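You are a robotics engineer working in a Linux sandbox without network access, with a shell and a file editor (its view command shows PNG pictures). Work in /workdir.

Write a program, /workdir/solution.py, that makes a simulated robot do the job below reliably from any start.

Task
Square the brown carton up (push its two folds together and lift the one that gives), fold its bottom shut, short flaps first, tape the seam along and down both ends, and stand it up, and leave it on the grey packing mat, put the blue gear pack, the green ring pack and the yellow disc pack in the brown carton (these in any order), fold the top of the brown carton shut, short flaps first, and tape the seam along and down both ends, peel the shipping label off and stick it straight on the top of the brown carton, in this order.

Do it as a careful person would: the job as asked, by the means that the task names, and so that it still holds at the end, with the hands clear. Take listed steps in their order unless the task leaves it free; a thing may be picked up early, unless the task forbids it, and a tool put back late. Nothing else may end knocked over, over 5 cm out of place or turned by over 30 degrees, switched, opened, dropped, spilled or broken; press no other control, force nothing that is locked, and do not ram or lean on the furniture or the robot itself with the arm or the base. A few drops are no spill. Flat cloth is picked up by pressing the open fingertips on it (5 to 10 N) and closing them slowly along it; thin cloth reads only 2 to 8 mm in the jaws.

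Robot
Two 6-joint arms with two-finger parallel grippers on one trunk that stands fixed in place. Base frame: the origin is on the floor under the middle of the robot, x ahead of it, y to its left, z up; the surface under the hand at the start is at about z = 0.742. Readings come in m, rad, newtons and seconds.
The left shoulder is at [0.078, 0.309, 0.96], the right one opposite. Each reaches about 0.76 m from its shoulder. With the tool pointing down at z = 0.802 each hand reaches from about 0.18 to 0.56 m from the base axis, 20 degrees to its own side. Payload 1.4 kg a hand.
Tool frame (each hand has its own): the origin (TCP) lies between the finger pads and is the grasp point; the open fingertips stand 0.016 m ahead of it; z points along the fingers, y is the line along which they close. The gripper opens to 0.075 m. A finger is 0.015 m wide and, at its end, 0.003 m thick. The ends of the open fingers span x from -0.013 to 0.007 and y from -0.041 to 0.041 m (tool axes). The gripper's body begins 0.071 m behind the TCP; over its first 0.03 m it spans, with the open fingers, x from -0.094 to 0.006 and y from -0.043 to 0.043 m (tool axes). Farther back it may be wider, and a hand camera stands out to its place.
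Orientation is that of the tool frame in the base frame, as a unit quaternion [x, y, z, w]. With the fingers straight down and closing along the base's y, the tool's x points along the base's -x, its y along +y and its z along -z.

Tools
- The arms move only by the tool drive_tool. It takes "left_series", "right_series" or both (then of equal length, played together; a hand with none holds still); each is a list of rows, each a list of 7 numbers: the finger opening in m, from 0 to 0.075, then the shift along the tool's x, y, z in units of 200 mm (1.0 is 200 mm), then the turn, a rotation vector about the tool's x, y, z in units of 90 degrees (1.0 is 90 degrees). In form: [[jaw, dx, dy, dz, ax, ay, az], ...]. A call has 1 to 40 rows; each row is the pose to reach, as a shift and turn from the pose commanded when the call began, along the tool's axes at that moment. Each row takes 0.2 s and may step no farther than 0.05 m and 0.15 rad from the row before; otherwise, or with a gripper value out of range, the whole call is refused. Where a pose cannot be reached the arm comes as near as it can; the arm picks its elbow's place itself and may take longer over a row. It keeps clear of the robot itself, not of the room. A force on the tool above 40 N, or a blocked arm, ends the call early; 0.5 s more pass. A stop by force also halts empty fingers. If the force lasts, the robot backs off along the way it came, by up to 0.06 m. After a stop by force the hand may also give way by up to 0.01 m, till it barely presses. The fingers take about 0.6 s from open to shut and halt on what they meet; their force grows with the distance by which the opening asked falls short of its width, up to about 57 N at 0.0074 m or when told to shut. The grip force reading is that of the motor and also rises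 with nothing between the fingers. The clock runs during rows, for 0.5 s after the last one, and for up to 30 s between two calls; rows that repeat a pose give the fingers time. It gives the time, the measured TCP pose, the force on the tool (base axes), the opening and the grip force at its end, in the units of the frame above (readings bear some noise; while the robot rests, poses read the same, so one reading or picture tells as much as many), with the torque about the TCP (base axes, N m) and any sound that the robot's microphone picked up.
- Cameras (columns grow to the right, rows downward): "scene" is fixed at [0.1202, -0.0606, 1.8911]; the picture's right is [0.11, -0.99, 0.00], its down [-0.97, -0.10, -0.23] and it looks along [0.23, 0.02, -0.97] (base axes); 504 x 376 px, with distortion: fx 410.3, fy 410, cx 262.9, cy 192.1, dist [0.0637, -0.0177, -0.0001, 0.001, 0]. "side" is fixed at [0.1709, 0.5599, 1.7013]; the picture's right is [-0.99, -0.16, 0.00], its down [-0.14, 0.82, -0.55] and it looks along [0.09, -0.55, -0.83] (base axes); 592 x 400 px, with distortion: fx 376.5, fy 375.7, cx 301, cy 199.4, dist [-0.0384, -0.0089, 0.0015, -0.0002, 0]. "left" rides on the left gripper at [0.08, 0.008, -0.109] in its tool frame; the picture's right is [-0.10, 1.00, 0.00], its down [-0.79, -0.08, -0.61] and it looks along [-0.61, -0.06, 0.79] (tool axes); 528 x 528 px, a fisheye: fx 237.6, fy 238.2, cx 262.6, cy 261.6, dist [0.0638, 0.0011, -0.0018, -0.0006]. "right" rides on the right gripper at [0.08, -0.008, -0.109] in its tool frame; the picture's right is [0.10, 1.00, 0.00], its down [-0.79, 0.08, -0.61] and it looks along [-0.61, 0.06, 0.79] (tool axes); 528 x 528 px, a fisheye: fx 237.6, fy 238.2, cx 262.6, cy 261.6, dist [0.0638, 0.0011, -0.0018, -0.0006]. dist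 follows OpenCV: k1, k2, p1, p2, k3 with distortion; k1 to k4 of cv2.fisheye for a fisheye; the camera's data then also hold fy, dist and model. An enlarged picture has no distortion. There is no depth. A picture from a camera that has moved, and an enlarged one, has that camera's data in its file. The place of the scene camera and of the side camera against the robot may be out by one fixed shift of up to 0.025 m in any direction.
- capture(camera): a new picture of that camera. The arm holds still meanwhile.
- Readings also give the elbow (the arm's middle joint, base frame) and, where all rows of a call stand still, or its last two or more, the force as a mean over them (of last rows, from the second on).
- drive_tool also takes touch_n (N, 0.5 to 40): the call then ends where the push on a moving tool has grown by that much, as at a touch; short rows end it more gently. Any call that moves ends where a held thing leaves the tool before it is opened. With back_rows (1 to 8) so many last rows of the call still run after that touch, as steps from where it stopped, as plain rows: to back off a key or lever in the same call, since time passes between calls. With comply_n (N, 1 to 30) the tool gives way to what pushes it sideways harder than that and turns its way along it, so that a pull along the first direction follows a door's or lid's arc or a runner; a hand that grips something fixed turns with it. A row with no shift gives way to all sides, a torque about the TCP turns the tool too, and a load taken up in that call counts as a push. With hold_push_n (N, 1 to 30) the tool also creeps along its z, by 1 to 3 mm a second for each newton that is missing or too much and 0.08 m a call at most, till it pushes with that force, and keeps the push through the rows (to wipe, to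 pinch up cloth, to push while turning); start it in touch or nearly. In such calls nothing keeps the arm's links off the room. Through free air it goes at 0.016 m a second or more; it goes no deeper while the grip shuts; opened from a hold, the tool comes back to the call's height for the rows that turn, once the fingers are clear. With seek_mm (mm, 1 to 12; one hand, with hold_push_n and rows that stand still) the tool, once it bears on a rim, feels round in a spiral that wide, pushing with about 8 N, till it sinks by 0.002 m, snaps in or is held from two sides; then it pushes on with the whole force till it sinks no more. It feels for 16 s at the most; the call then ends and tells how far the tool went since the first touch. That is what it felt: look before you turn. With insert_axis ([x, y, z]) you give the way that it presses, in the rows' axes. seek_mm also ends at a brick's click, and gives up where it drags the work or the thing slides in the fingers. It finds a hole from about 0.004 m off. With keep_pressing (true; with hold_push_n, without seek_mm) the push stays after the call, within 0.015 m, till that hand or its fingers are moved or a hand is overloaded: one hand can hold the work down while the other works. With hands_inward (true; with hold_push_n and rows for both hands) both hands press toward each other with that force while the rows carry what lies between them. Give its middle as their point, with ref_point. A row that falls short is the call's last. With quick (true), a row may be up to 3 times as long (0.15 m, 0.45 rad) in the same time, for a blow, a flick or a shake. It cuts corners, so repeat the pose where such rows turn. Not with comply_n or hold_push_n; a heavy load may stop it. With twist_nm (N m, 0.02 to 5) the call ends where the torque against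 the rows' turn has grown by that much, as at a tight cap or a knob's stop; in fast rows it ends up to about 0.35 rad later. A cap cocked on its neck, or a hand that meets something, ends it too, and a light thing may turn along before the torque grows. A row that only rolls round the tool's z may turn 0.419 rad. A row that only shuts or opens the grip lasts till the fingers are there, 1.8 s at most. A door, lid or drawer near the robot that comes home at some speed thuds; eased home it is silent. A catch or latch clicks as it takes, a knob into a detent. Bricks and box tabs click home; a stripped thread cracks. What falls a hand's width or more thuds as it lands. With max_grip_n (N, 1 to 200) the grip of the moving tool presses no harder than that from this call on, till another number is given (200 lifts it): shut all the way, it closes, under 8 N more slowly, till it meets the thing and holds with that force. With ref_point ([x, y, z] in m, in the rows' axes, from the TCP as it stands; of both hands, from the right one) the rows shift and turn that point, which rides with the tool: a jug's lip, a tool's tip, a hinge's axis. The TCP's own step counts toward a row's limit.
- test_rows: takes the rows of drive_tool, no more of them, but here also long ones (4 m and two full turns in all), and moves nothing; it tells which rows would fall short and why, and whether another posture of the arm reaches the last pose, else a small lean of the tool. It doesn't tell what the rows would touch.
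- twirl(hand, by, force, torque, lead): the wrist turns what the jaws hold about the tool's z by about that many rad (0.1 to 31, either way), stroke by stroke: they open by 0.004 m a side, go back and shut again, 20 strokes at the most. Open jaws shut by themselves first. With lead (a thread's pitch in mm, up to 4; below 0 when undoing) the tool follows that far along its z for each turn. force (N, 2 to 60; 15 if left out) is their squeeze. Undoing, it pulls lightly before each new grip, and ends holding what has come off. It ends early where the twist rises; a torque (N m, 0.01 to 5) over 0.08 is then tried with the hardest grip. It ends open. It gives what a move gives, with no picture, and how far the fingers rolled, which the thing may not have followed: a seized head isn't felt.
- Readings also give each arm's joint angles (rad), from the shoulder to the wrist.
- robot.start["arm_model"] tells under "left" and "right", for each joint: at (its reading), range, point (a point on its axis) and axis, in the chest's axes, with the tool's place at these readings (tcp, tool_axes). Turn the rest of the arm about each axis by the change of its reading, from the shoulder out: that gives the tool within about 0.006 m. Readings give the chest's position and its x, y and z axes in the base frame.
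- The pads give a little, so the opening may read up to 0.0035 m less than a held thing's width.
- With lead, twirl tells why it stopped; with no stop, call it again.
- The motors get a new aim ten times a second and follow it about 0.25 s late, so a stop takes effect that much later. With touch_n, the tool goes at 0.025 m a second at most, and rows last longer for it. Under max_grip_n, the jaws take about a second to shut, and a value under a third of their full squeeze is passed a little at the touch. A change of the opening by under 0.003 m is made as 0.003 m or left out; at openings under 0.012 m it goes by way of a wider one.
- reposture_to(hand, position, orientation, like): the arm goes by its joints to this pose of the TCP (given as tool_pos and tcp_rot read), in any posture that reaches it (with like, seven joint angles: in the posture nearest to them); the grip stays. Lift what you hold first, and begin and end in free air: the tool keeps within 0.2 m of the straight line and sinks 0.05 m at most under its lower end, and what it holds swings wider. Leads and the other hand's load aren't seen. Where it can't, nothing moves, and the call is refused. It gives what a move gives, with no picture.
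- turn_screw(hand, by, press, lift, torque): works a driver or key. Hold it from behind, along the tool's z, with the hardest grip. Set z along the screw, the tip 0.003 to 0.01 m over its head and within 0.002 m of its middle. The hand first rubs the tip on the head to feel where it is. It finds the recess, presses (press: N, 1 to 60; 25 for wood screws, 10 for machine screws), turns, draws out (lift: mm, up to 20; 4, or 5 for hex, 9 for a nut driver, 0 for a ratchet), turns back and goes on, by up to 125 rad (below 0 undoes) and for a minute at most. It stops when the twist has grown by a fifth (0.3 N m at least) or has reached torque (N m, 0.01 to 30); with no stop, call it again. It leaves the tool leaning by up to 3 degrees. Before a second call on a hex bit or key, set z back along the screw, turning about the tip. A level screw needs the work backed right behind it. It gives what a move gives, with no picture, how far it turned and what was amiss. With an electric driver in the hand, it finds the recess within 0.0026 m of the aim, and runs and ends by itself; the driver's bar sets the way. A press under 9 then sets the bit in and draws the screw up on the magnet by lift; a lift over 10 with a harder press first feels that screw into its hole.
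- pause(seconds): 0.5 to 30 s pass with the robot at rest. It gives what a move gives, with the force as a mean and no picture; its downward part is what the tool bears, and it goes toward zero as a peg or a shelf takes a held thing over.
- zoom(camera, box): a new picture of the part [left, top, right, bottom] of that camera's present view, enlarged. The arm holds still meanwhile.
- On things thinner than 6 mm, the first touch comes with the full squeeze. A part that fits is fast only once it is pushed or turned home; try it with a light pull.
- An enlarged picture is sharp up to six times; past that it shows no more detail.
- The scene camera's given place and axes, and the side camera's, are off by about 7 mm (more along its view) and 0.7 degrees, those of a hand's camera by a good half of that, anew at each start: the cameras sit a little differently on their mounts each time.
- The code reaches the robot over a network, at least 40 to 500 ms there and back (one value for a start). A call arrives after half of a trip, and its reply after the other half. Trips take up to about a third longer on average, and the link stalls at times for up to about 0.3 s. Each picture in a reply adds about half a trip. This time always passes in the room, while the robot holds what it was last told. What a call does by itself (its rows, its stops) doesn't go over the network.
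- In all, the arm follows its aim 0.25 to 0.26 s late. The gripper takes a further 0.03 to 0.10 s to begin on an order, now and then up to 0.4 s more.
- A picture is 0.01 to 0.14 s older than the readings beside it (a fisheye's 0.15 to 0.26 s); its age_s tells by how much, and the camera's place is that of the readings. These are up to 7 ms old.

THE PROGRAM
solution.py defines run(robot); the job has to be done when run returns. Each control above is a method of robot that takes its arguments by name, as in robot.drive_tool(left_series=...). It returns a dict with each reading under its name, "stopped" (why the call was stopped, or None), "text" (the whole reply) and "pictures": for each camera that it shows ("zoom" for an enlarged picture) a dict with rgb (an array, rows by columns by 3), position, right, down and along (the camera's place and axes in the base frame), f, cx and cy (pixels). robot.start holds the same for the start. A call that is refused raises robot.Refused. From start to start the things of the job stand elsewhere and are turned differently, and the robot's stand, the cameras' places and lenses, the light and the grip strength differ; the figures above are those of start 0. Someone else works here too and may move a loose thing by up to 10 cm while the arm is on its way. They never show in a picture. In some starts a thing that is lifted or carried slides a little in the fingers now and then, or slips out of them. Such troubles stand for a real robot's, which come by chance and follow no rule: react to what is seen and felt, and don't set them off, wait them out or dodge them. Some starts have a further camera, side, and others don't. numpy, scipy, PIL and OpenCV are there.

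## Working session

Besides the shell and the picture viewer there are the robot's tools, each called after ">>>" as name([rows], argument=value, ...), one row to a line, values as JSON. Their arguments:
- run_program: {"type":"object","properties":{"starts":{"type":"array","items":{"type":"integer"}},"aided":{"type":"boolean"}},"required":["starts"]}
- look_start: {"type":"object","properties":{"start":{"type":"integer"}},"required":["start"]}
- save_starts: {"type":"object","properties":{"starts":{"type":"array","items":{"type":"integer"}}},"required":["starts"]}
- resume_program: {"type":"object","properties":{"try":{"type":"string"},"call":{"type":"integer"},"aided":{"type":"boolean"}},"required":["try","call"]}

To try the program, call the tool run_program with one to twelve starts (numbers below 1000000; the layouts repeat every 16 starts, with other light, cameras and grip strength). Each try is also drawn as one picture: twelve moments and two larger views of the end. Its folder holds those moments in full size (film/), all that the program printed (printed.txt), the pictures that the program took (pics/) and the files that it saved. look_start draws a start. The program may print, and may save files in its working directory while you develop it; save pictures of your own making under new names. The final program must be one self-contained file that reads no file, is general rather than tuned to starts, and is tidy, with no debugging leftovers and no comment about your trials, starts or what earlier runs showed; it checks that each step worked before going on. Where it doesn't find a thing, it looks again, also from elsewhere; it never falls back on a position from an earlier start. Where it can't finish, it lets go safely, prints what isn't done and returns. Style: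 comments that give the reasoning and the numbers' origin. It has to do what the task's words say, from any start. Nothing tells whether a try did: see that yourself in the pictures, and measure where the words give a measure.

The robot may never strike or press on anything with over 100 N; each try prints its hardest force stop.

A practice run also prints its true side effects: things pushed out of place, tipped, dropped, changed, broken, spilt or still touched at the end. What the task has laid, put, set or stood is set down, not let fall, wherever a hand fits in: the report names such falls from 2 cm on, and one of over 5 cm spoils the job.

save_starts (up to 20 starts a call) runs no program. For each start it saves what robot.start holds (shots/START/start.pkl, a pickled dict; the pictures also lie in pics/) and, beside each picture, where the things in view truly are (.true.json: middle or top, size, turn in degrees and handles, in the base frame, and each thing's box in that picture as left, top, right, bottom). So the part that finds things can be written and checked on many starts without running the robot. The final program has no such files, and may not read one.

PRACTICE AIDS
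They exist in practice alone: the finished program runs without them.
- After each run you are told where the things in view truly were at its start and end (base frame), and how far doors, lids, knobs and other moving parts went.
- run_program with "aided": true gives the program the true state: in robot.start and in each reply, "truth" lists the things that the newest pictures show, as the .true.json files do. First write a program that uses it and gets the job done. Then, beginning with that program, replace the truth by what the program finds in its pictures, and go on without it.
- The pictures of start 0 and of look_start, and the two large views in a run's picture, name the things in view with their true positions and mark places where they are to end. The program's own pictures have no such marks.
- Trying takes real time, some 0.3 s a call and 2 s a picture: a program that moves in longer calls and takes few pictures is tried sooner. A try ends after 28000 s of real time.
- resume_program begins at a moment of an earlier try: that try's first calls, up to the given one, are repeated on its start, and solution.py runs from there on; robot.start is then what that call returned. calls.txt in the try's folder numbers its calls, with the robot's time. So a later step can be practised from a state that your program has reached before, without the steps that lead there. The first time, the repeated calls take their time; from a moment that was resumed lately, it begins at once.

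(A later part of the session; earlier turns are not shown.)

>>> run_program(starts=[21,22,23,28,29,30], aided=true)

```text
start 21: the program ran to its end; ended at 58 s after 33 calls; force stops 0; side effects: none; picture: runs/061_start21/film.png
truly, at the start (base frame, m): brown carton middle [0.535, -0.275, 0.744], turned -90.0 degrees; grey packing mat top [0.535, -0.35, 0.742], turned -90.0 degrees; blue gear pack middle [0.576, -0.059, 0.754], turned 70.0 degrees; brown carton inside top [0.49, -0.275, 0.82], turned -90.0 degrees; green ring pack middle [0.374, -0.03, 0.755], turned 34.0 degrees; yellow disc pack middle [0.514, 0.106, 0.754], turned 22.0 degrees; shipping label middle [0.631, -0.04, 0.815], turned -90.0 degrees; brown carton front bottom flap middle [0.446, -0.275, 0.744], turned to 0.0 degrees (shut 90.0, open 0.0); brown carton left bottom flap middle [0.45, -0.24, 0.75], turned to 0.0 degrees (shut 90.0, open 0.0); brown carton back bottom flap middle [0.446, -0.425, 0.753], turned to 0.0 degrees (shut 90.0, open 0.0); brown carton right bottom flap middle [0.45, -0.46, 0.746], turned to -0.0 degrees (shut 90.0, open 0.0); brown carton left wall middle [0.535, -0.24, 0.75], turned to 2.0 degrees (shut 90.0, open 0.0); brown carton back wall middle [0.535, -0.425, 0.753], turned to 178.0 degrees (shut 90.0, open 0.0); brown carton right wall middle [0.535, -0.46, 0.746], turned to 2.0 degrees (shut 90.0, open 0.0); brown carton left top flap middle [0.62, -0.24, 0.75], turned to 0.0 degrees (shut 90.0, open 0.0); brown carton front top flap middle [0.624, -0.275, 0.744], turned to 0.0 degrees (shut 90.0, open 0.0)
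truly, at the end (base frame, m): brown carton middle [0.535, -0.275, 0.744], turned -90.0 degrees; grey packing mat top [0.535, -0.35, 0.742], turned -90.0 degrees; blue gear pack middle [0.576, -0.059, 0.754], turned 70.0 degrees; brown carton inside top [0.49, -0.275, 0.82], turned -90.0 degrees; green ring pack middle [0.374, -0.03, 0.755], turned 34.0 degrees; yellow disc pack middle [0.514, 0.106, 0.754], turned 22.0 degrees; shipping label middle [0.631, -0.04, 0.815], turned -90.0 degrees; brown carton back bottom flap middle [0.446, -0.425, 0.753], turned to 0.0 degrees (shut 90.0, open 0.0); brown carton right bottom flap middle [0.45, -0.46, 0.746], turned to -0.0 degrees (shut 90.0, open 0.0); brown carton right wall middle [0.535, -0.46, 0.746], turned to 2.0 degrees (shut 90.0, open 0.0); brown carton back wall middle [0.535, -0.425, 0.753], turned to 178.0 degrees (shut 90.0, open 0.0); label feeder middle [0.691, -0.04, 0.777], turned -90.0 degrees; brown carton front bottom flap middle [0.446, -0.275, 0.744], turned to 0.0 degrees (shut 90.0, open 0.0); red tape gun middle [0.519, -0.691, 0.769], turned 10.0 degrees; brown carton left bottom flap middle [0.45, -0.24, 0.75], turned to 0.0 degrees (shut 90.0, open 0.0); brown carton right top flap middle [0.62, -0.46, 0.746], turned to -0.0 degrees (shut 90.0, open 0.0)
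truly, parts that move: brown carton front bottom flap turns from 90 (shut) to 0 (open) degrees: 0 at the start, 0 to 0 on the way, 0 at the end; brown carton left bottom flap turns from 90 (shut) to 0 (open) degrees: 0 at the start, 0 to 0 on the way, 0 at the end; brown carton back bottom flap turns from 90 (shut) to 0 (open) degrees: 0 at the start, 0 to 0 on the way, 0 at the end; brown carton right bottom flap turns from 90 (shut) to 0 (open) degrees: -0 at the start, -0 to -0 on the way, -0 at the end; brown carton left wall turns from 90 (shut) to 0 (open) degrees: 2 at the start, 2 to 2 on the way, 2 at the end; brown carton back wall turns from 90 (shut) to 0 (open) degrees: 178 at the start, 178 to 178 on the way, 178 at the end; brown carton right wall turns from 90 (shut) to 0 (open) degrees: 2 at the start, 2 to 2 on the way, 2 at the end; brown carton left top flap turns from 90 (shut) to 0 (open) degrees: 0 at the start, 0 to 0 on the way, 0 at the end
mat off [0.6 -0.4 0.0] -0.07 fits [1.00 1.00 0.85 0.85 1.00 0.81 0.81 0.89 0.81 0.80] calls 27 t 50.4 69
left [-0.0 0.1 0.1 2.2 -1.6 -0.9] [10 0 -4] [0.2 -1.0 0.3] [-2 2 -3]
right [0.0 -0.1 0.0 -0.1 -0.2 -3.6] [1 1 1] [-0.1 -0.6 0.0] [-1 -1 4]

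start 22: the program ran to its end; ended at 47 s after 33 calls; force stops 0; side effects: none; picture: runs/061_start22/film.png
truly, at the start (base frame, m): grey packing mat top [0.385, -0.25, 0.742], turned -90.0 degrees; blue gear pack middle [0.365, 0.194, 0.754], turned -23.0 degrees; brown carton inside top [0.38, -0.178, 0.82], turned -172.0 degrees; green ring pack middle [0.233, 0.035, 0.755], turned -68.0 degrees; yellow disc pack middle [0.452, 0.069, 0.754], turned 3.0 degrees; shipping label middle [0.55, 0.064, 0.815], turned -101.0 degrees; brown carton left wall middle [0.42, -0.217, 0.75], turned to 2.0 degrees (shut 90.0, open 0.0); brown carton left bottom flap middle [0.409, -0.133, 0.75], turned to 0.0 degrees (shut 90.0, open 0.0); brown carton left top flap middle [0.432, -0.302, 0.75], turned to 0.0 degrees (shut 90.0, open 0.0); brown carton front bottom flap middle [0.374, -0.134, 0.744], turned to 0.0 degrees (shut 90.0, open 0.0); brown carton front top flap middle [0.397, -0.31, 0.744], turned to 0.0 degrees (shut 90.0, open 0.0); brown carton back wall middle [0.237, -0.242, 0.753], turned to 178.0 degrees (shut 90.0, open 0.0); brown carton back bottom flap middle [0.225, -0.154, 0.753], turned to 0.0 degrees (shut 90.0, open 0.0); brown carton back top flap middle [0.249, -0.33, 0.753], turned to 0.0 degrees (shut 90.0, open 0.0); brown carton right bottom flap middle [0.191, -0.163, 0.746], turned to -0.0 degrees (shut 90.0, open 0.0); leaflet middle [0.707, -0.406, 0.873], turned -94.0 degrees
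truly, at the end (base frame, m): brown carton middle [0.386, -0.222, 0.744], turned -172.0 degrees; grey packing mat top [0.385, -0.25, 0.742], turned -90.0 degrees; blue gear pack middle [0.365, 0.194, 0.754], turned -23.0 degrees; brown carton inside top [0.38, -0.178, 0.82], turned -172.0 degrees; green ring pack middle [0.233, 0.035, 0.755], turned -68.0 degrees; yellow disc pack middle [0.452, 0.069, 0.754], turned 3.0 degrees; shipping label middle [0.55, 0.064, 0.815], turned -101.0 degrees; label feeder middle [0.609, 0.052, 0.777], turned -101.0 degrees; red tape gun middle [0.369, -0.591, 0.769], turned 10.0 degrees; brown carton back top flap middle [0.249, -0.33, 0.753], turned to 0.0 degrees (shut 90.0, open 0.0); brown carton left bottom flap middle [0.409, -0.133, 0.75], turned to 0.0 degrees (shut 90.0, open 0.0); brown carton front top flap middle [0.397, -0.31, 0.744], turned to 0.0 degrees (shut 90.0, open 0.0); brown carton left top flap middle [0.432, -0.302, 0.75], turned to 0.0 degrees (shut 90.0, open 0.0); brown carton front bottom flap middle [0.374, -0.134, 0.744], turned to 0.0 degrees (shut 90.0, open 0.0); brown carton back wall middle [0.237, -0.242, 0.753], turned to 178.0 degrees (shut 90.0, open 0.0); brown carton left wall middle [0.42, -0.217, 0.75], turned to 2.0 degrees (shut 90.0, open 0.0)
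truly, parts that move: brown carton left wall turns from 90 (shut) to 0 (open) degrees: 2 at the start, 2 to 2 on the way, 2 at the end; brown carton left bottom flap turns from 90 (shut) to 0 (open) degrees: 0 at the start, 0 to 0 on the way, 0 at the end; brown carton left top flap turns from 90 (shut) to 0 (open) degrees: 0 at the start, 0 to 0 on the way, 0 at the end; brown carton front bottom flap turns from 90 (shut) to 0 (open) degrees: 0 at the start, 0 to 0 on the way, 0 at the end; brown carton front top flap turns from 90 (shut) to 0 (open) degrees: 0 at the start, 0 to 0 on the way, 0 at the end; brown carton back wall turns from 90 (shut) to 0 (open) degrees: 178 at the start, 178 to 178 on the way, 178 at the end; brown carton back bottom flap turns from 90 (shut) to 0 (open) degrees: 0 at the start, 0 to 0 on the way, 0 at the end; brown carton back top flap turns from 90 (shut) to 0 (open) degrees: 0 at the start, 0 to 0 on the way, 0 at the end
mat off [0.1 2.3 0.0] -0.31 fits [0.79 0.79 0.71 0.81 0.78 0.82 0.82 0.81 0.78 0.75] calls 27 t 39.8 59
left [0.0 0.4 0.1 0.3 -0.9 0.9] [4 6 2] [0.0 -0.8 -0.2] [2 -0 2]
right [0.0 0.0 0.3 -0.6 1.1 1.4] [-1 3 -1] [0.1 -1.2 0.0] [-5 -2 -0]

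start 23: the program ran to its end; ended at 52 s after 33 calls; force stops 0; side effects: none; picture: runs/061_start23/film.png
truly, at the start (base frame, m): brown carton middle [0.526, -0.276, 0.744], turned -77.0 degrees; grey packing mat top [0.585, -0.3, 0.742], turned -90.0 degrees; blue gear pack middle [0.556, 0.147, 0.754], turned 41.0 degrees; brown carton inside top [0.483, -0.286, 0.82], turned -77.0 degrees; green ring pack middle [0.411, 0.105, 0.755], turned -96.0 degrees; yellow disc pack middle [0.506, -0.044, 0.754], turned 150.0 degrees; shipping label middle [0.747, 0.015, 0.815], turned -85.0 degrees; brown carton left bottom flap middle [0.435, -0.261, 0.75], turned to 0.0 degrees (shut 90.0, open 0.0); brown carton front bottom flap middle [0.439, -0.296, 0.744], turned to 0.0 degrees (shut 90.0, open 0.0); brown carton left wall middle [0.518, -0.242, 0.75], turned to 2.0 degrees (shut 90.0, open 0.0); brown carton left top flap middle [0.601, -0.223, 0.75], turned to 0.0 degrees (shut 90.0, open 0.0); brown carton back bottom flap middle [0.473, -0.442, 0.753], turned to 0.0 degrees (shut 90.0, open 0.0); brown carton front top flap middle [0.613, -0.256, 0.744], turned to 0.0 degrees (shut 90.0, open 0.0); brown carton back wall middle [0.56, -0.422, 0.753], turned to 178.0 degrees (shut 90.0, open 0.0); brown carton right bottom flap middle [0.485, -0.475, 0.746], turned to -0.0 degrees (shut 90.0, open 0.0); brown carton right wall middle [0.567, -0.457, 0.746], turned to 2.0 degrees (shut 90.0, open 0.0)
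truly, at the end (base frame, m): brown carton middle [0.526, -0.276, 0.744], turned -77.0 degrees; grey packing mat top [0.585, -0.3, 0.742], turned -90.0 degrees; blue gear pack middle [0.556, 0.147, 0.754], turned 41.0 degrees; brown carton inside top [0.483, -0.286, 0.82], turned -77.0 degrees; green ring pack middle [0.411, 0.105, 0.755], turned -96.0 degrees; yellow disc pack middle [0.506, -0.044, 0.754], turned 150.0 degrees; shipping label middle [0.747, 0.015, 0.815], turned -85.0 degrees; brown carton back bottom flap middle [0.473, -0.442, 0.753], turned to 0.0 degrees (shut 90.0, open 0.0); brown carton right bottom flap middle [0.485, -0.475, 0.746], turned to -0.0 degrees (shut 90.0, open 0.0); brown carton front bottom flap middle [0.439, -0.296, 0.744], turned to 0.0 degrees (shut 90.0, open 0.0); brown carton back wall middle [0.56, -0.422, 0.753], turned to 178.0 degrees (shut 90.0, open 0.0); brown carton right wall middle [0.567, -0.457, 0.746], turned to 2.0 degrees (shut 90.0, open 0.0); brown carton left bottom flap middle [0.435, -0.261, 0.75], turned to 0.0 degrees (shut 90.0, open 0.0); red tape gun middle [0.569, -0.641, 0.769], turned 10.0 degrees; label feeder middle [0.807, 0.02, 0.777], turned -85.0 degrees; brown carton left wall middle [0.518, -0.242, 0.75], turned to 2.0 degrees (shut 90.0, open 0.0)
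truly, parts that move: brown carton left bottom flap turns from 90 (shut) to 0 (open) degrees: 0 at the start, 0 to 0 on the way, 0 at the end; brown carton front bottom flap turns from 90 (shut) to 0 (open) degrees: 0 at the start, 0 to 0 on the way, 0 at the end; brown carton left wall turns from 90 (shut) to 0 (open) degrees: 2 at the start, 2 to 2 on the way, 2 at the end; brown carton left top flap turns from 90 (shut) to 0 (open) degrees: 0 at the start, 0 to 0 on the way, 0 at the end; brown carton back bottom flap turns from 90 (shut) to 0 (open) degrees: 0 at the start, 0 to 0 on the way, 0 at the end; brown carton front top flap turns from 90 (shut) to 0 (open) degrees: 0 at the start, 0 to 0 on the way, 0 at the end; brown carton back wall turns from 90 (shut) to 0 (open) degrees: 178 at the start, 178 to 178 on the way, 178 at the end; brown carton right bottom flap turns from 90 (shut) to 0 (open) degrees: -0 at the start, -0 to -0 on the way, -0 at the end
mat off [-2.9 -4.1 0.0] -0.16 fits [0.65 0.65 0.66 0.65 0.64 0.61 0.58 0.61 0.62 0.60] calls 27 t 43.7 62
left [0.0 0.1 0.0 -0.2 -0.1 1.4] [-2 -3 0] [0.0 -0.7 -0.2] [-3 0 9]
right [0.0 0.5 0.1 1.6 0.5 -0.9] [5 -2 1] [-0.1 -0.8 0.0] [0 1 4]

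start 28: the program ran to its end; ended at 56 s after 33 calls; force stops 0; side effects: none; picture: runs/061_start28/film.png
truly, at the start (base frame, m): brown carton middle [0.498, -0.217, 0.744], turned -96.0 degrees; grey packing mat top [0.485, -0.25, 0.742], turned -90.0 degrees; blue gear pack middle [0.542, 0.076, 0.754], turned -101.0 degrees; brown carton inside top [0.454, -0.212, 0.82], turned -96.0 degrees; green ring pack middle [0.363, 0.034, 0.755], turned 170.0 degrees; yellow disc pack middle [0.438, 0.191, 0.754], turned 176.0 degrees; shipping label middle [0.657, -0.007, 0.815], turned -94.0 degrees; brown carton left bottom flap middle [0.417, -0.173, 0.75], turned to 0.0 degrees (shut 90.0, open 0.0); brown carton front bottom flap middle [0.41, -0.208, 0.744], turned to 0.0 degrees (shut 90.0, open 0.0); brown carton left wall middle [0.501, -0.182, 0.75], turned to 2.0 degrees (shut 90.0, open 0.0); brown carton back bottom flap middle [0.395, -0.357, 0.753], turned to 0.0 degrees (shut 90.0, open 0.0); brown carton right bottom flap middle [0.395, -0.393, 0.746], turned to -0.0 degrees (shut 90.0, open 0.0); brown carton back wall middle [0.483, -0.366, 0.753], turned to 178.0 degrees (shut 90.0, open 0.0); brown carton left top flap middle [0.586, -0.19, 0.75], turned to 0.0 degrees (shut 90.0, open 0.0); brown carton front top flap middle [0.586, -0.226, 0.744], turned to 0.0 degrees (shut 90.0, open 0.0); brown carton right wall middle [0.48, -0.401, 0.746], turned to 2.0 degrees (shut 90.0, open 0.0)
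truly, at the end (base frame, m): brown carton middle [0.498, -0.217, 0.744], turned -96.0 degrees; grey packing mat top [0.485, -0.25, 0.742], turned -90.0 degrees; blue gear pack middle [0.542, 0.076, 0.754], turned -101.0 degrees; brown carton inside top [0.454, -0.212, 0.82], turned -96.0 degrees; green ring pack middle [0.363, 0.034, 0.755], turned 170.0 degrees; yellow disc pack middle [0.438, 0.191, 0.754], turned 176.0 degrees; shipping label middle [0.657, -0.007, 0.815], turned -94.0 degrees; brown carton right bottom flap middle [0.395, -0.393, 0.746], turned to -0.0 degrees (shut 90.0, open 0.0); brown carton back bottom flap middle [0.395, -0.357, 0.753], turned to 0.0 degrees (shut 90.0, open 0.0); red tape gun middle [0.469, -0.591, 0.769], turned 10.0 degrees; brown carton right wall middle [0.48, -0.401, 0.746], turned to 2.0 degrees (shut 90.0, open 0.0); brown carton back wall middle [0.483, -0.366, 0.753], turned to 178.0 degrees (shut 90.0, open 0.0); label feeder middle [0.717, -0.011, 0.777], turned -94.0 degrees; brown carton left bottom flap middle [0.417, -0.173, 0.75], turned to 0.0 degrees (shut 90.0, open 0.0); brown carton right top flap middle [0.564, -0.409, 0.746], turned to -0.0 degrees (shut 90.0, open 0.0); brown carton left wall middle [0.501, -0.182, 0.75], turned to 2.0 degrees (shut 90.0, open 0.0)
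truly, parts that move: brown carton left bottom flap turns from 90 (shut) to 0 (open) degrees: 0 at the start, 0 to 0 on the way, 0 at the end; brown carton front bottom flap turns from 90 (shut) to 0 (open) degrees: 0 at the start, 0 to 0 on the way, 0 at the end; brown carton left wall turns from 90 (shut) to 0 (open) degrees: 2 at the start, 2 to 2 on the way, 2 at the end; brown carton back bottom flap turns from 90 (shut) to 0 (open) degrees: 0 at the start, 0 to 0 on the way, 0 at the end; brown carton right bottom flap turns from 90 (shut) to 0 (open) degrees: -0 at the start, -0 to -0 on the way, -0 at the end; brown carton back wall turns from 90 (shut) to 0 (open) degrees: 178 at the start, 178 to 178 on the way, 178 at the end; brown carton left top flap turns from 90 (shut) to 0 (open) degrees: 0 at the start, 0 to 0 on the way, 0 at the end; brown carton front top flap turns from 90 (shut) to 0 (open) degrees: 0 at the start, 0 to 0 on the way, 0 at the end
mat off [-1.9 -1.1 0.0] 0.49 fits [0.74 0.54 0.61 0.58 0.66 0.76 0.75 0.75 0.75 0.58] calls 27 t 47.4 65
left [-0.0 0.6 0.2 -2.7 2.1 0.0] [-17 -6 6] [0.0 -0.9 0.0] [1 -2 -1]
right [-0.1 0.2 -0.1 1.4 -1.4 5.1] [4 -10 -2] [0.1 -1.1 -0.0] [-0 1 -2]

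start 29: the program ran to its end; ended at 59 s after 33 calls; force stops 0; side effects: none; picture: runs/061_start29/film.png
truly, at the start (base frame, m): brown carton middle [0.42, -0.147, 0.744], turned -59.0 degrees; grey packing mat top [0.485, -0.2, 0.742], turned -90.0 degrees; blue gear pack middle [0.314, 0.051, 0.754], turned -2.0 degrees; brown carton inside top [0.382, -0.17, 0.82], turned -59.0 degrees; green ring pack middle [0.345, 0.146, 0.755], turned 172.0 degrees; yellow disc pack middle [0.505, 0.108, 0.754], turned 177.0 degrees; shipping label middle [0.577, 0.144, 0.815], turned -62.0 degrees; brown carton left bottom flap middle [0.329, -0.161, 0.75], turned to 0.0 degrees (shut 90.0, open 0.0); brown carton front bottom flap middle [0.344, -0.193, 0.744], turned to 0.0 degrees (shut 90.0, open 0.0); brown carton left wall middle [0.402, -0.117, 0.75], turned to 2.0 degrees (shut 90.0, open 0.0); brown carton left top flap middle [0.475, -0.073, 0.75], turned to 0.0 degrees (shut 90.0, open 0.0); brown carton front top flap middle [0.496, -0.101, 0.744], turned to 0.0 degrees (shut 90.0, open 0.0); brown carton back bottom flap middle [0.422, -0.322, 0.753], turned to 0.0 degrees (shut 90.0, open 0.0); brown carton back wall middle [0.498, -0.276, 0.753], turned to 178.0 degrees (shut 90.0, open 0.0); brown carton right bottom flap middle [0.443, -0.35, 0.746], turned to -0.0 degrees (shut 90.0, open 0.0); brown carton back top flap middle [0.574, -0.23, 0.753], turned to 0.0 degrees (shut 90.0, open 0.0)
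truly, at the end (base frame, m): brown carton middle [0.42, -0.147, 0.744], turned -59.0 degrees; grey packing mat top [0.485, -0.2, 0.742], turned -90.0 degrees; blue gear pack middle [0.314, 0.051, 0.754], turned -2.0 degrees; brown carton inside top [0.382, -0.17, 0.82], turned -59.0 degrees; green ring pack middle [0.345, 0.146, 0.755], turned 172.0 degrees; yellow disc pack middle [0.505, 0.108, 0.754], turned 177.0 degrees; shipping label middle [0.577, 0.144, 0.815], turned -62.0 degrees; label feeder middle [0.63, 0.172, 0.777], turned -62.0 degrees; brown carton left top flap middle [0.475, -0.073, 0.75], turned to 0.0 degrees (shut 90.0, open 0.0); red tape gun middle [0.469, -0.541, 0.769], turned 10.0 degrees; brown carton front top flap middle [0.496, -0.101, 0.744], turned to 0.0 degrees (shut 90.0, open 0.0); brown carton right bottom flap middle [0.443, -0.35, 0.746], turned to -0.0 degrees (shut 90.0, open 0.0); brown carton left wall middle [0.402, -0.117, 0.75], turned to 2.0 degrees (shut 90.0, open 0.0); brown carton back bottom flap middle [0.422, -0.322, 0.753], turned to 0.0 degrees (shut 90.0, open 0.0); brown carton left bottom flap middle [0.329, -0.161, 0.75], turned to 0.0 degrees (shut 90.0, open 0.0); brown carton back wall middle [0.498, -0.276, 0.753], turned to 178.0 degrees (shut 90.0, open 0.0)
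truly, parts that move: brown carton left bottom flap turns from 90 (shut) to 0 (open) degrees: 0 at the start, 0 to 0 on the way, 0 at the end; brown carton front bottom flap turns from 90 (shut) to 0 (open) degrees: 0 at the start, 0 to 0 on the way, 0 at the end; brown carton left wall turns from 90 (shut) to 0 (open) degrees: 2 at the start, 2 to 2 on the way, 2 at the end; brown carton left top flap turns from 90 (shut) to 0 (open) degrees: 0 at the start, 0 to 0 on the way, 0 at the end; brown carton front top flap turns from 90 (shut) to 0 (open) degrees: 0 at the start, 0 to 0 on the way, 0 at the end; brown carton back bottom flap turns from 90 (shut) to 0 (open) degrees: 0 at the start, 0 to 0 on the way, 0 at the end; brown carton back wall turns from 90 (shut) to 0 (open) degrees: 178 at the start, 178 to 178 on the way, 178 at the end; brown carton right bottom flap turns from 90 (shut) to 0 (open) degrees: -0 at the start, -0 to -0 on the way, -0 at the end
mat off [0.5 -0.3 0.0] -0.84 fits [0.76 0.69 0.76 0.75 0.74 0.70 0.71 0.72 0.71 0.59] calls 27 t 49.2 66
left [0.1 0.1 -0.2 -0.5 1.3 0.2] [5 6 -2] [0.0 -1.0 -1.3] [-5 3 6]
right [0.1 -0.2 -0.3 2.9 1.9 0.6] [11 6 -2] [-0.0 -0.3 0.0] [-1 -4 -1]

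start 30: the program ran to its end; ended at 64 s after 33 calls; force stops 0; side effects: none; picture: runs/061_start30/film.png
truly, at the start (base frame, m): brown carton middle [0.341, -0.294, 0.744], turned -84.0 degrees; grey packing mat top [0.385, -0.3, 0.742], turned -90.0 degrees; blue gear pack middle [0.426, 0.098, 0.754], turned -161.0 degrees; brown carton inside top [0.296, -0.298, 0.82], turned -84.0 degrees; green ring pack middle [0.241, -0.043, 0.755], turned -4.0 degrees; yellow disc pack middle [0.315, 0.092, 0.754], turned 27.0 degrees; shipping label middle [0.527, -0.027, 0.815], turned -61.0 degrees; brown carton back wall middle [0.356, -0.443, 0.753], turned to 178.0 degrees (shut 90.0, open 0.0); brown carton back bottom flap middle [0.267, -0.452, 0.753], turned to 0.0 degrees (shut 90.0, open 0.0); brown carton right wall middle [0.359, -0.478, 0.746], turned to 2.0 degrees (shut 90.0, open 0.0); brown carton back top flap middle [0.444, -0.434, 0.753], turned to 0.0 degrees (shut 90.0, open 0.0); brown carton right bottom flap middle [0.275, -0.486, 0.746], turned to -0.0 degrees (shut 90.0, open 0.0); brown carton right top flap middle [0.444, -0.469, 0.746], turned to -0.0 degrees (shut 90.0, open 0.0); brown carton left wall middle [0.337, -0.259, 0.75], turned to 2.0 degrees (shut 90.0, open 0.0); brown carton front bottom flap middle [0.252, -0.303, 0.744], turned to 0.0 degrees (shut 90.0, open 0.0); brown carton front top flap middle [0.429, -0.285, 0.744], turned to 0.0 degrees (shut 90.0, open 0.0)
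truly, at the end (base frame, m): brown carton middle [0.341, -0.294, 0.744], turned -84.0 degrees; grey packing mat top [0.385, -0.3, 0.742], turned -90.0 degrees; blue gear pack middle [0.426, 0.098, 0.754], turned -161.0 degrees; brown carton inside top [0.296, -0.298, 0.82], turned -84.0 degrees; green ring pack middle [0.241, -0.043, 0.755], turned -4.0 degrees; yellow disc pack middle [0.315, 0.092, 0.754], turned 27.0 degrees; shipping label middle [0.527, -0.027, 0.815], turned -61.0 degrees; label feeder middle [0.58, 0.002, 0.777], turned -61.0 degrees; brown carton right wall middle [0.359, -0.478, 0.746], turned to 2.0 degrees (shut 90.0, open 0.0); brown carton back wall middle [0.356, -0.443, 0.753], turned to 178.0 degrees (shut 90.0, open 0.0); brown carton right bottom flap middle [0.275, -0.486, 0.746], turned to -0.0 degrees (shut 90.0, open 0.0); brown carton back bottom flap middle [0.267, -0.452, 0.753], turned to 0.0 degrees (shut 90.0, open 0.0); red tape gun middle [0.369, -0.641, 0.769], turned 10.0 degrees; brown carton right top flap middle [0.444, -0.469, 0.746], turned to -0.0 degrees (shut 90.0, open 0.0); brown carton back top flap middle [0.444, -0.434, 0.753], turned to 0.0 degrees (shut 90.0, open 0.0); brown carton front bottom flap middle [0.252, -0.303, 0.744], turned to 0.0 degrees (shut 90.0, open 0.0)
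truly, parts that move: brown carton back wall turns from 90 (shut) to 0 (open) degrees: 178 at the start, 178 to 178 on the way, 178 at the end; brown carton back bottom flap turns from 90 (shut) to 0 (open) degrees: 0 at the start, 0 to 0 on the way, 0 at the end; brown carton right wall turns from 90 (shut) to 0 (open) degrees: 2 at the start, 2 to 2 on the way, 2 at the end; brown carton back top flap turns from 90 (shut) to 0 (open) degrees: 0 at the start, 0 to 0 on the way, 0 at the end; brown carton right bottom flap turns from 90 (shut) to 0 (open) degrees: -0 at the start, -0 to -0 on the way, -0 at the end; brown carton right top flap turns from 90 (shut) to 0 (open) degrees: -0 at the start, -0 to -0 on the way, -0 at the end; brown carton left wall turns from 90 (shut) to 0 (open) degrees: 2 at the start, 2 to 2 on the way, 2 at the end; brown carton front bottom flap turns from 90 (shut) to 0 (open) degrees: 0 at the start, 0 to 0 on the way, 0 at the end
mat off [0.7 8.8 0.0] -0.16 fits [0.61 0.55 0.55 0.62 0.63 0.56 0.54 0.58 0.57 0.57] calls 27 t 50.2 67
left [0.0 0.0 -0.2 0.9 0.0 -3.3] [2 7 -3] [-0.0 -1.0 -0.1] [4 -2 2]
right [0.0 0.1 0.1 4.0 -0.2 -3.7] [18 11 -4] [-0.2 -1.1 0.0] [5 6 -3]
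```

```bash
cd /workdir && ls && wc -l prog/* && cat mk2.sh lib2.py && cat prog/p0_geometry.py
```

```text
__pycache__
cal
exp
lastm.sh
lib.py
lib2.py
mk.sh
mk2.sh
mont.py
pics
prog
rect.py
runs
shots
solution.py
src
start0
tmp
  129 prog/p0_geometry.py
  265 prog/p1_arm.py
  138 prog/p2_drive.py
  311 prog/p3_vision.py
   24 prog/p4_things.py
   24 prog/pz_dev.py
  891 total
#!/bin/bash
# mk2.sh [exp file]: builds solution.py from prog/ (with the dev part and the experiment if one is given)
cd /workdir
if [ -z "$1" ]; then cat prog/p[0-9]_*.py > solution.py; else cat prog/p[0-9]_*.py prog/pz_dev.py "$@" > solution.py; fi
python3 -m py_compile solution.py; date
import glob as _g, os as _o
_o.environ['OMP_NUM_THREADS']='1'; _o.environ['OPENBLAS_NUM_THREADS']='1'
for _f in sorted(_g.glob('/workdir/prog/p[0-9z]_*.py')): exec(compile(open(_f).read(),_f,'exec'))
MATS=[(.385,-.25),(.435,-.3),(.385,-.3),(.485,-.2),(.585,-.25),(.535,-.35),(.385,-.25),(.585,-.3),(.385,-.2),(.435,-.25),(.485,-.15),(.435,-.25),(.485,-.25),(.485,-.2),(.385,-.3),(.385,-.25)]
"""Squares, tapes, fills, shuts and labels a carton with two soft arms.

The arms' readings are off by some degrees, so the outline of the packing mat serves as a calibration target:
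each hand picture refines a model of where that hand truly is. All places below are in the base frame as
that model sees it, in metres; angles are in degrees unless they are joint angles. Each step of the job looks,
acts, looks again and is repeated if the carton is not as it should be.
"""
import itertools
import math

import cv2
import numpy as np
from scipy import ndimage
from scipy.spatial.transform import Rotation


class Mishap(Exception):
    """A step went wrong in a way that a new look and another attempt may mend."""


# ---------------------------------------------------------------------------------------------------------
# Geometry. Poses are 4 x 4 matrices; most helpers also take stacks of them.
# ---------------------------------------------------------------------------------------------------------
X, Y, Z = np.eye(3)


def vec(*values):
    return np.array(values, float)


def norm(v):
    return np.linalg.norm(v, axis=-1)


def unit(v):
    return v / (norm(v)[..., None] + 1e-12)


def sind(angle):
    return np.sin(np.radians(angle))


def cosd(angle):
    return np.cos(np.radians(angle))


def wrap(angle, period=360):
    return (angle + period / 2) % period - period / 2


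def heading(v):
    return np.degrees(np.arctan2(v[..., 1], v[..., 0]))


def spin(axis, radians):
    """Turn about a unit axis (Rodrigues' formula), for one angle or an array of them."""
    k = np.array([[0, -axis[2], axis[1]], [axis[2], 0, -axis[0]], [-axis[1], axis[0], 0]])
    a = np.asarray(radians, float)[..., None, None]
    return np.eye(3) + np.sin(a) * k + (1 - np.cos(a)) * (k @ k)


def turn(axis, degrees):
    return spin(axis, np.radians(degrees))


def from_rotvec(v):
    v = np.asarray(v, float)
    return Rotation.from_rotvec(v.reshape(-1, 3)).as_matrix().reshape(v.shape + (3,))


def to_rotvec(R):
    return Rotation.from_matrix(R.reshape(-1, 3, 3)).as_rotvec().reshape(R.shape[:-1])


def pose(p, R=np.eye(3)):
    p = np.asarray(p, float)
    T = np.zeros(np.broadcast_shapes(p.shape[:-1], R.shape[:-2]) + (4, 4))
    T[..., :3, :3], T[..., :3, 3], T[..., 3, 3] = R, p, 1
    return T


def place(T):
    return T[..., :3, 3]


def axes(T):
    return T[..., :3, :3]


def inverse(T):
    R = np.swapaxes(axes(T), -1, -2)
    return pose(-(R @ place(T)[..., None])[..., 0], R)


def carry(T, points):
    """Points given in the frame T, in the outer frame. A stack of frames gives a stack of results."""
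    points = np.asarray(points, float)
    if points.ndim == 1:
        return axes(T) @ points + place(T)
    return points @ np.swapaxes(axes(T), -1, -2) + place(T)[..., None, :]


def shifted(T, by):
    return pose(place(T) + by, axes(T))


def nudged(T, twist):
    """T shifted by twist[:3] and turned about its own origin by the rotation vector twist[3:]."""
    return pose(place(T) + twist[..., :3], from_rotvec(twist[..., 3:]) @ axes(T))


def twist_between(A, B):
    return np.concatenate([place(B) - place(A), to_rotvec(axes(B) @ np.swapaxes(axes(A), -1, -2))], -1)


def blend(A, B, share):
    return nudged(A, twist_between(A, B) * share)


def flat_pose(x, y, yaw, z):
    return pose(np.stack(np.broadcast_arrays(x, y, z), -1), turn(Z, yaw))


def slope(function, x, step=1e-5):
    """Derivative of a function of a vector, with the vector's index last."""
    here = function(x)
    return np.stack([(function(x + step * d) - here) / step for d in np.eye(len(x))], -1)
```

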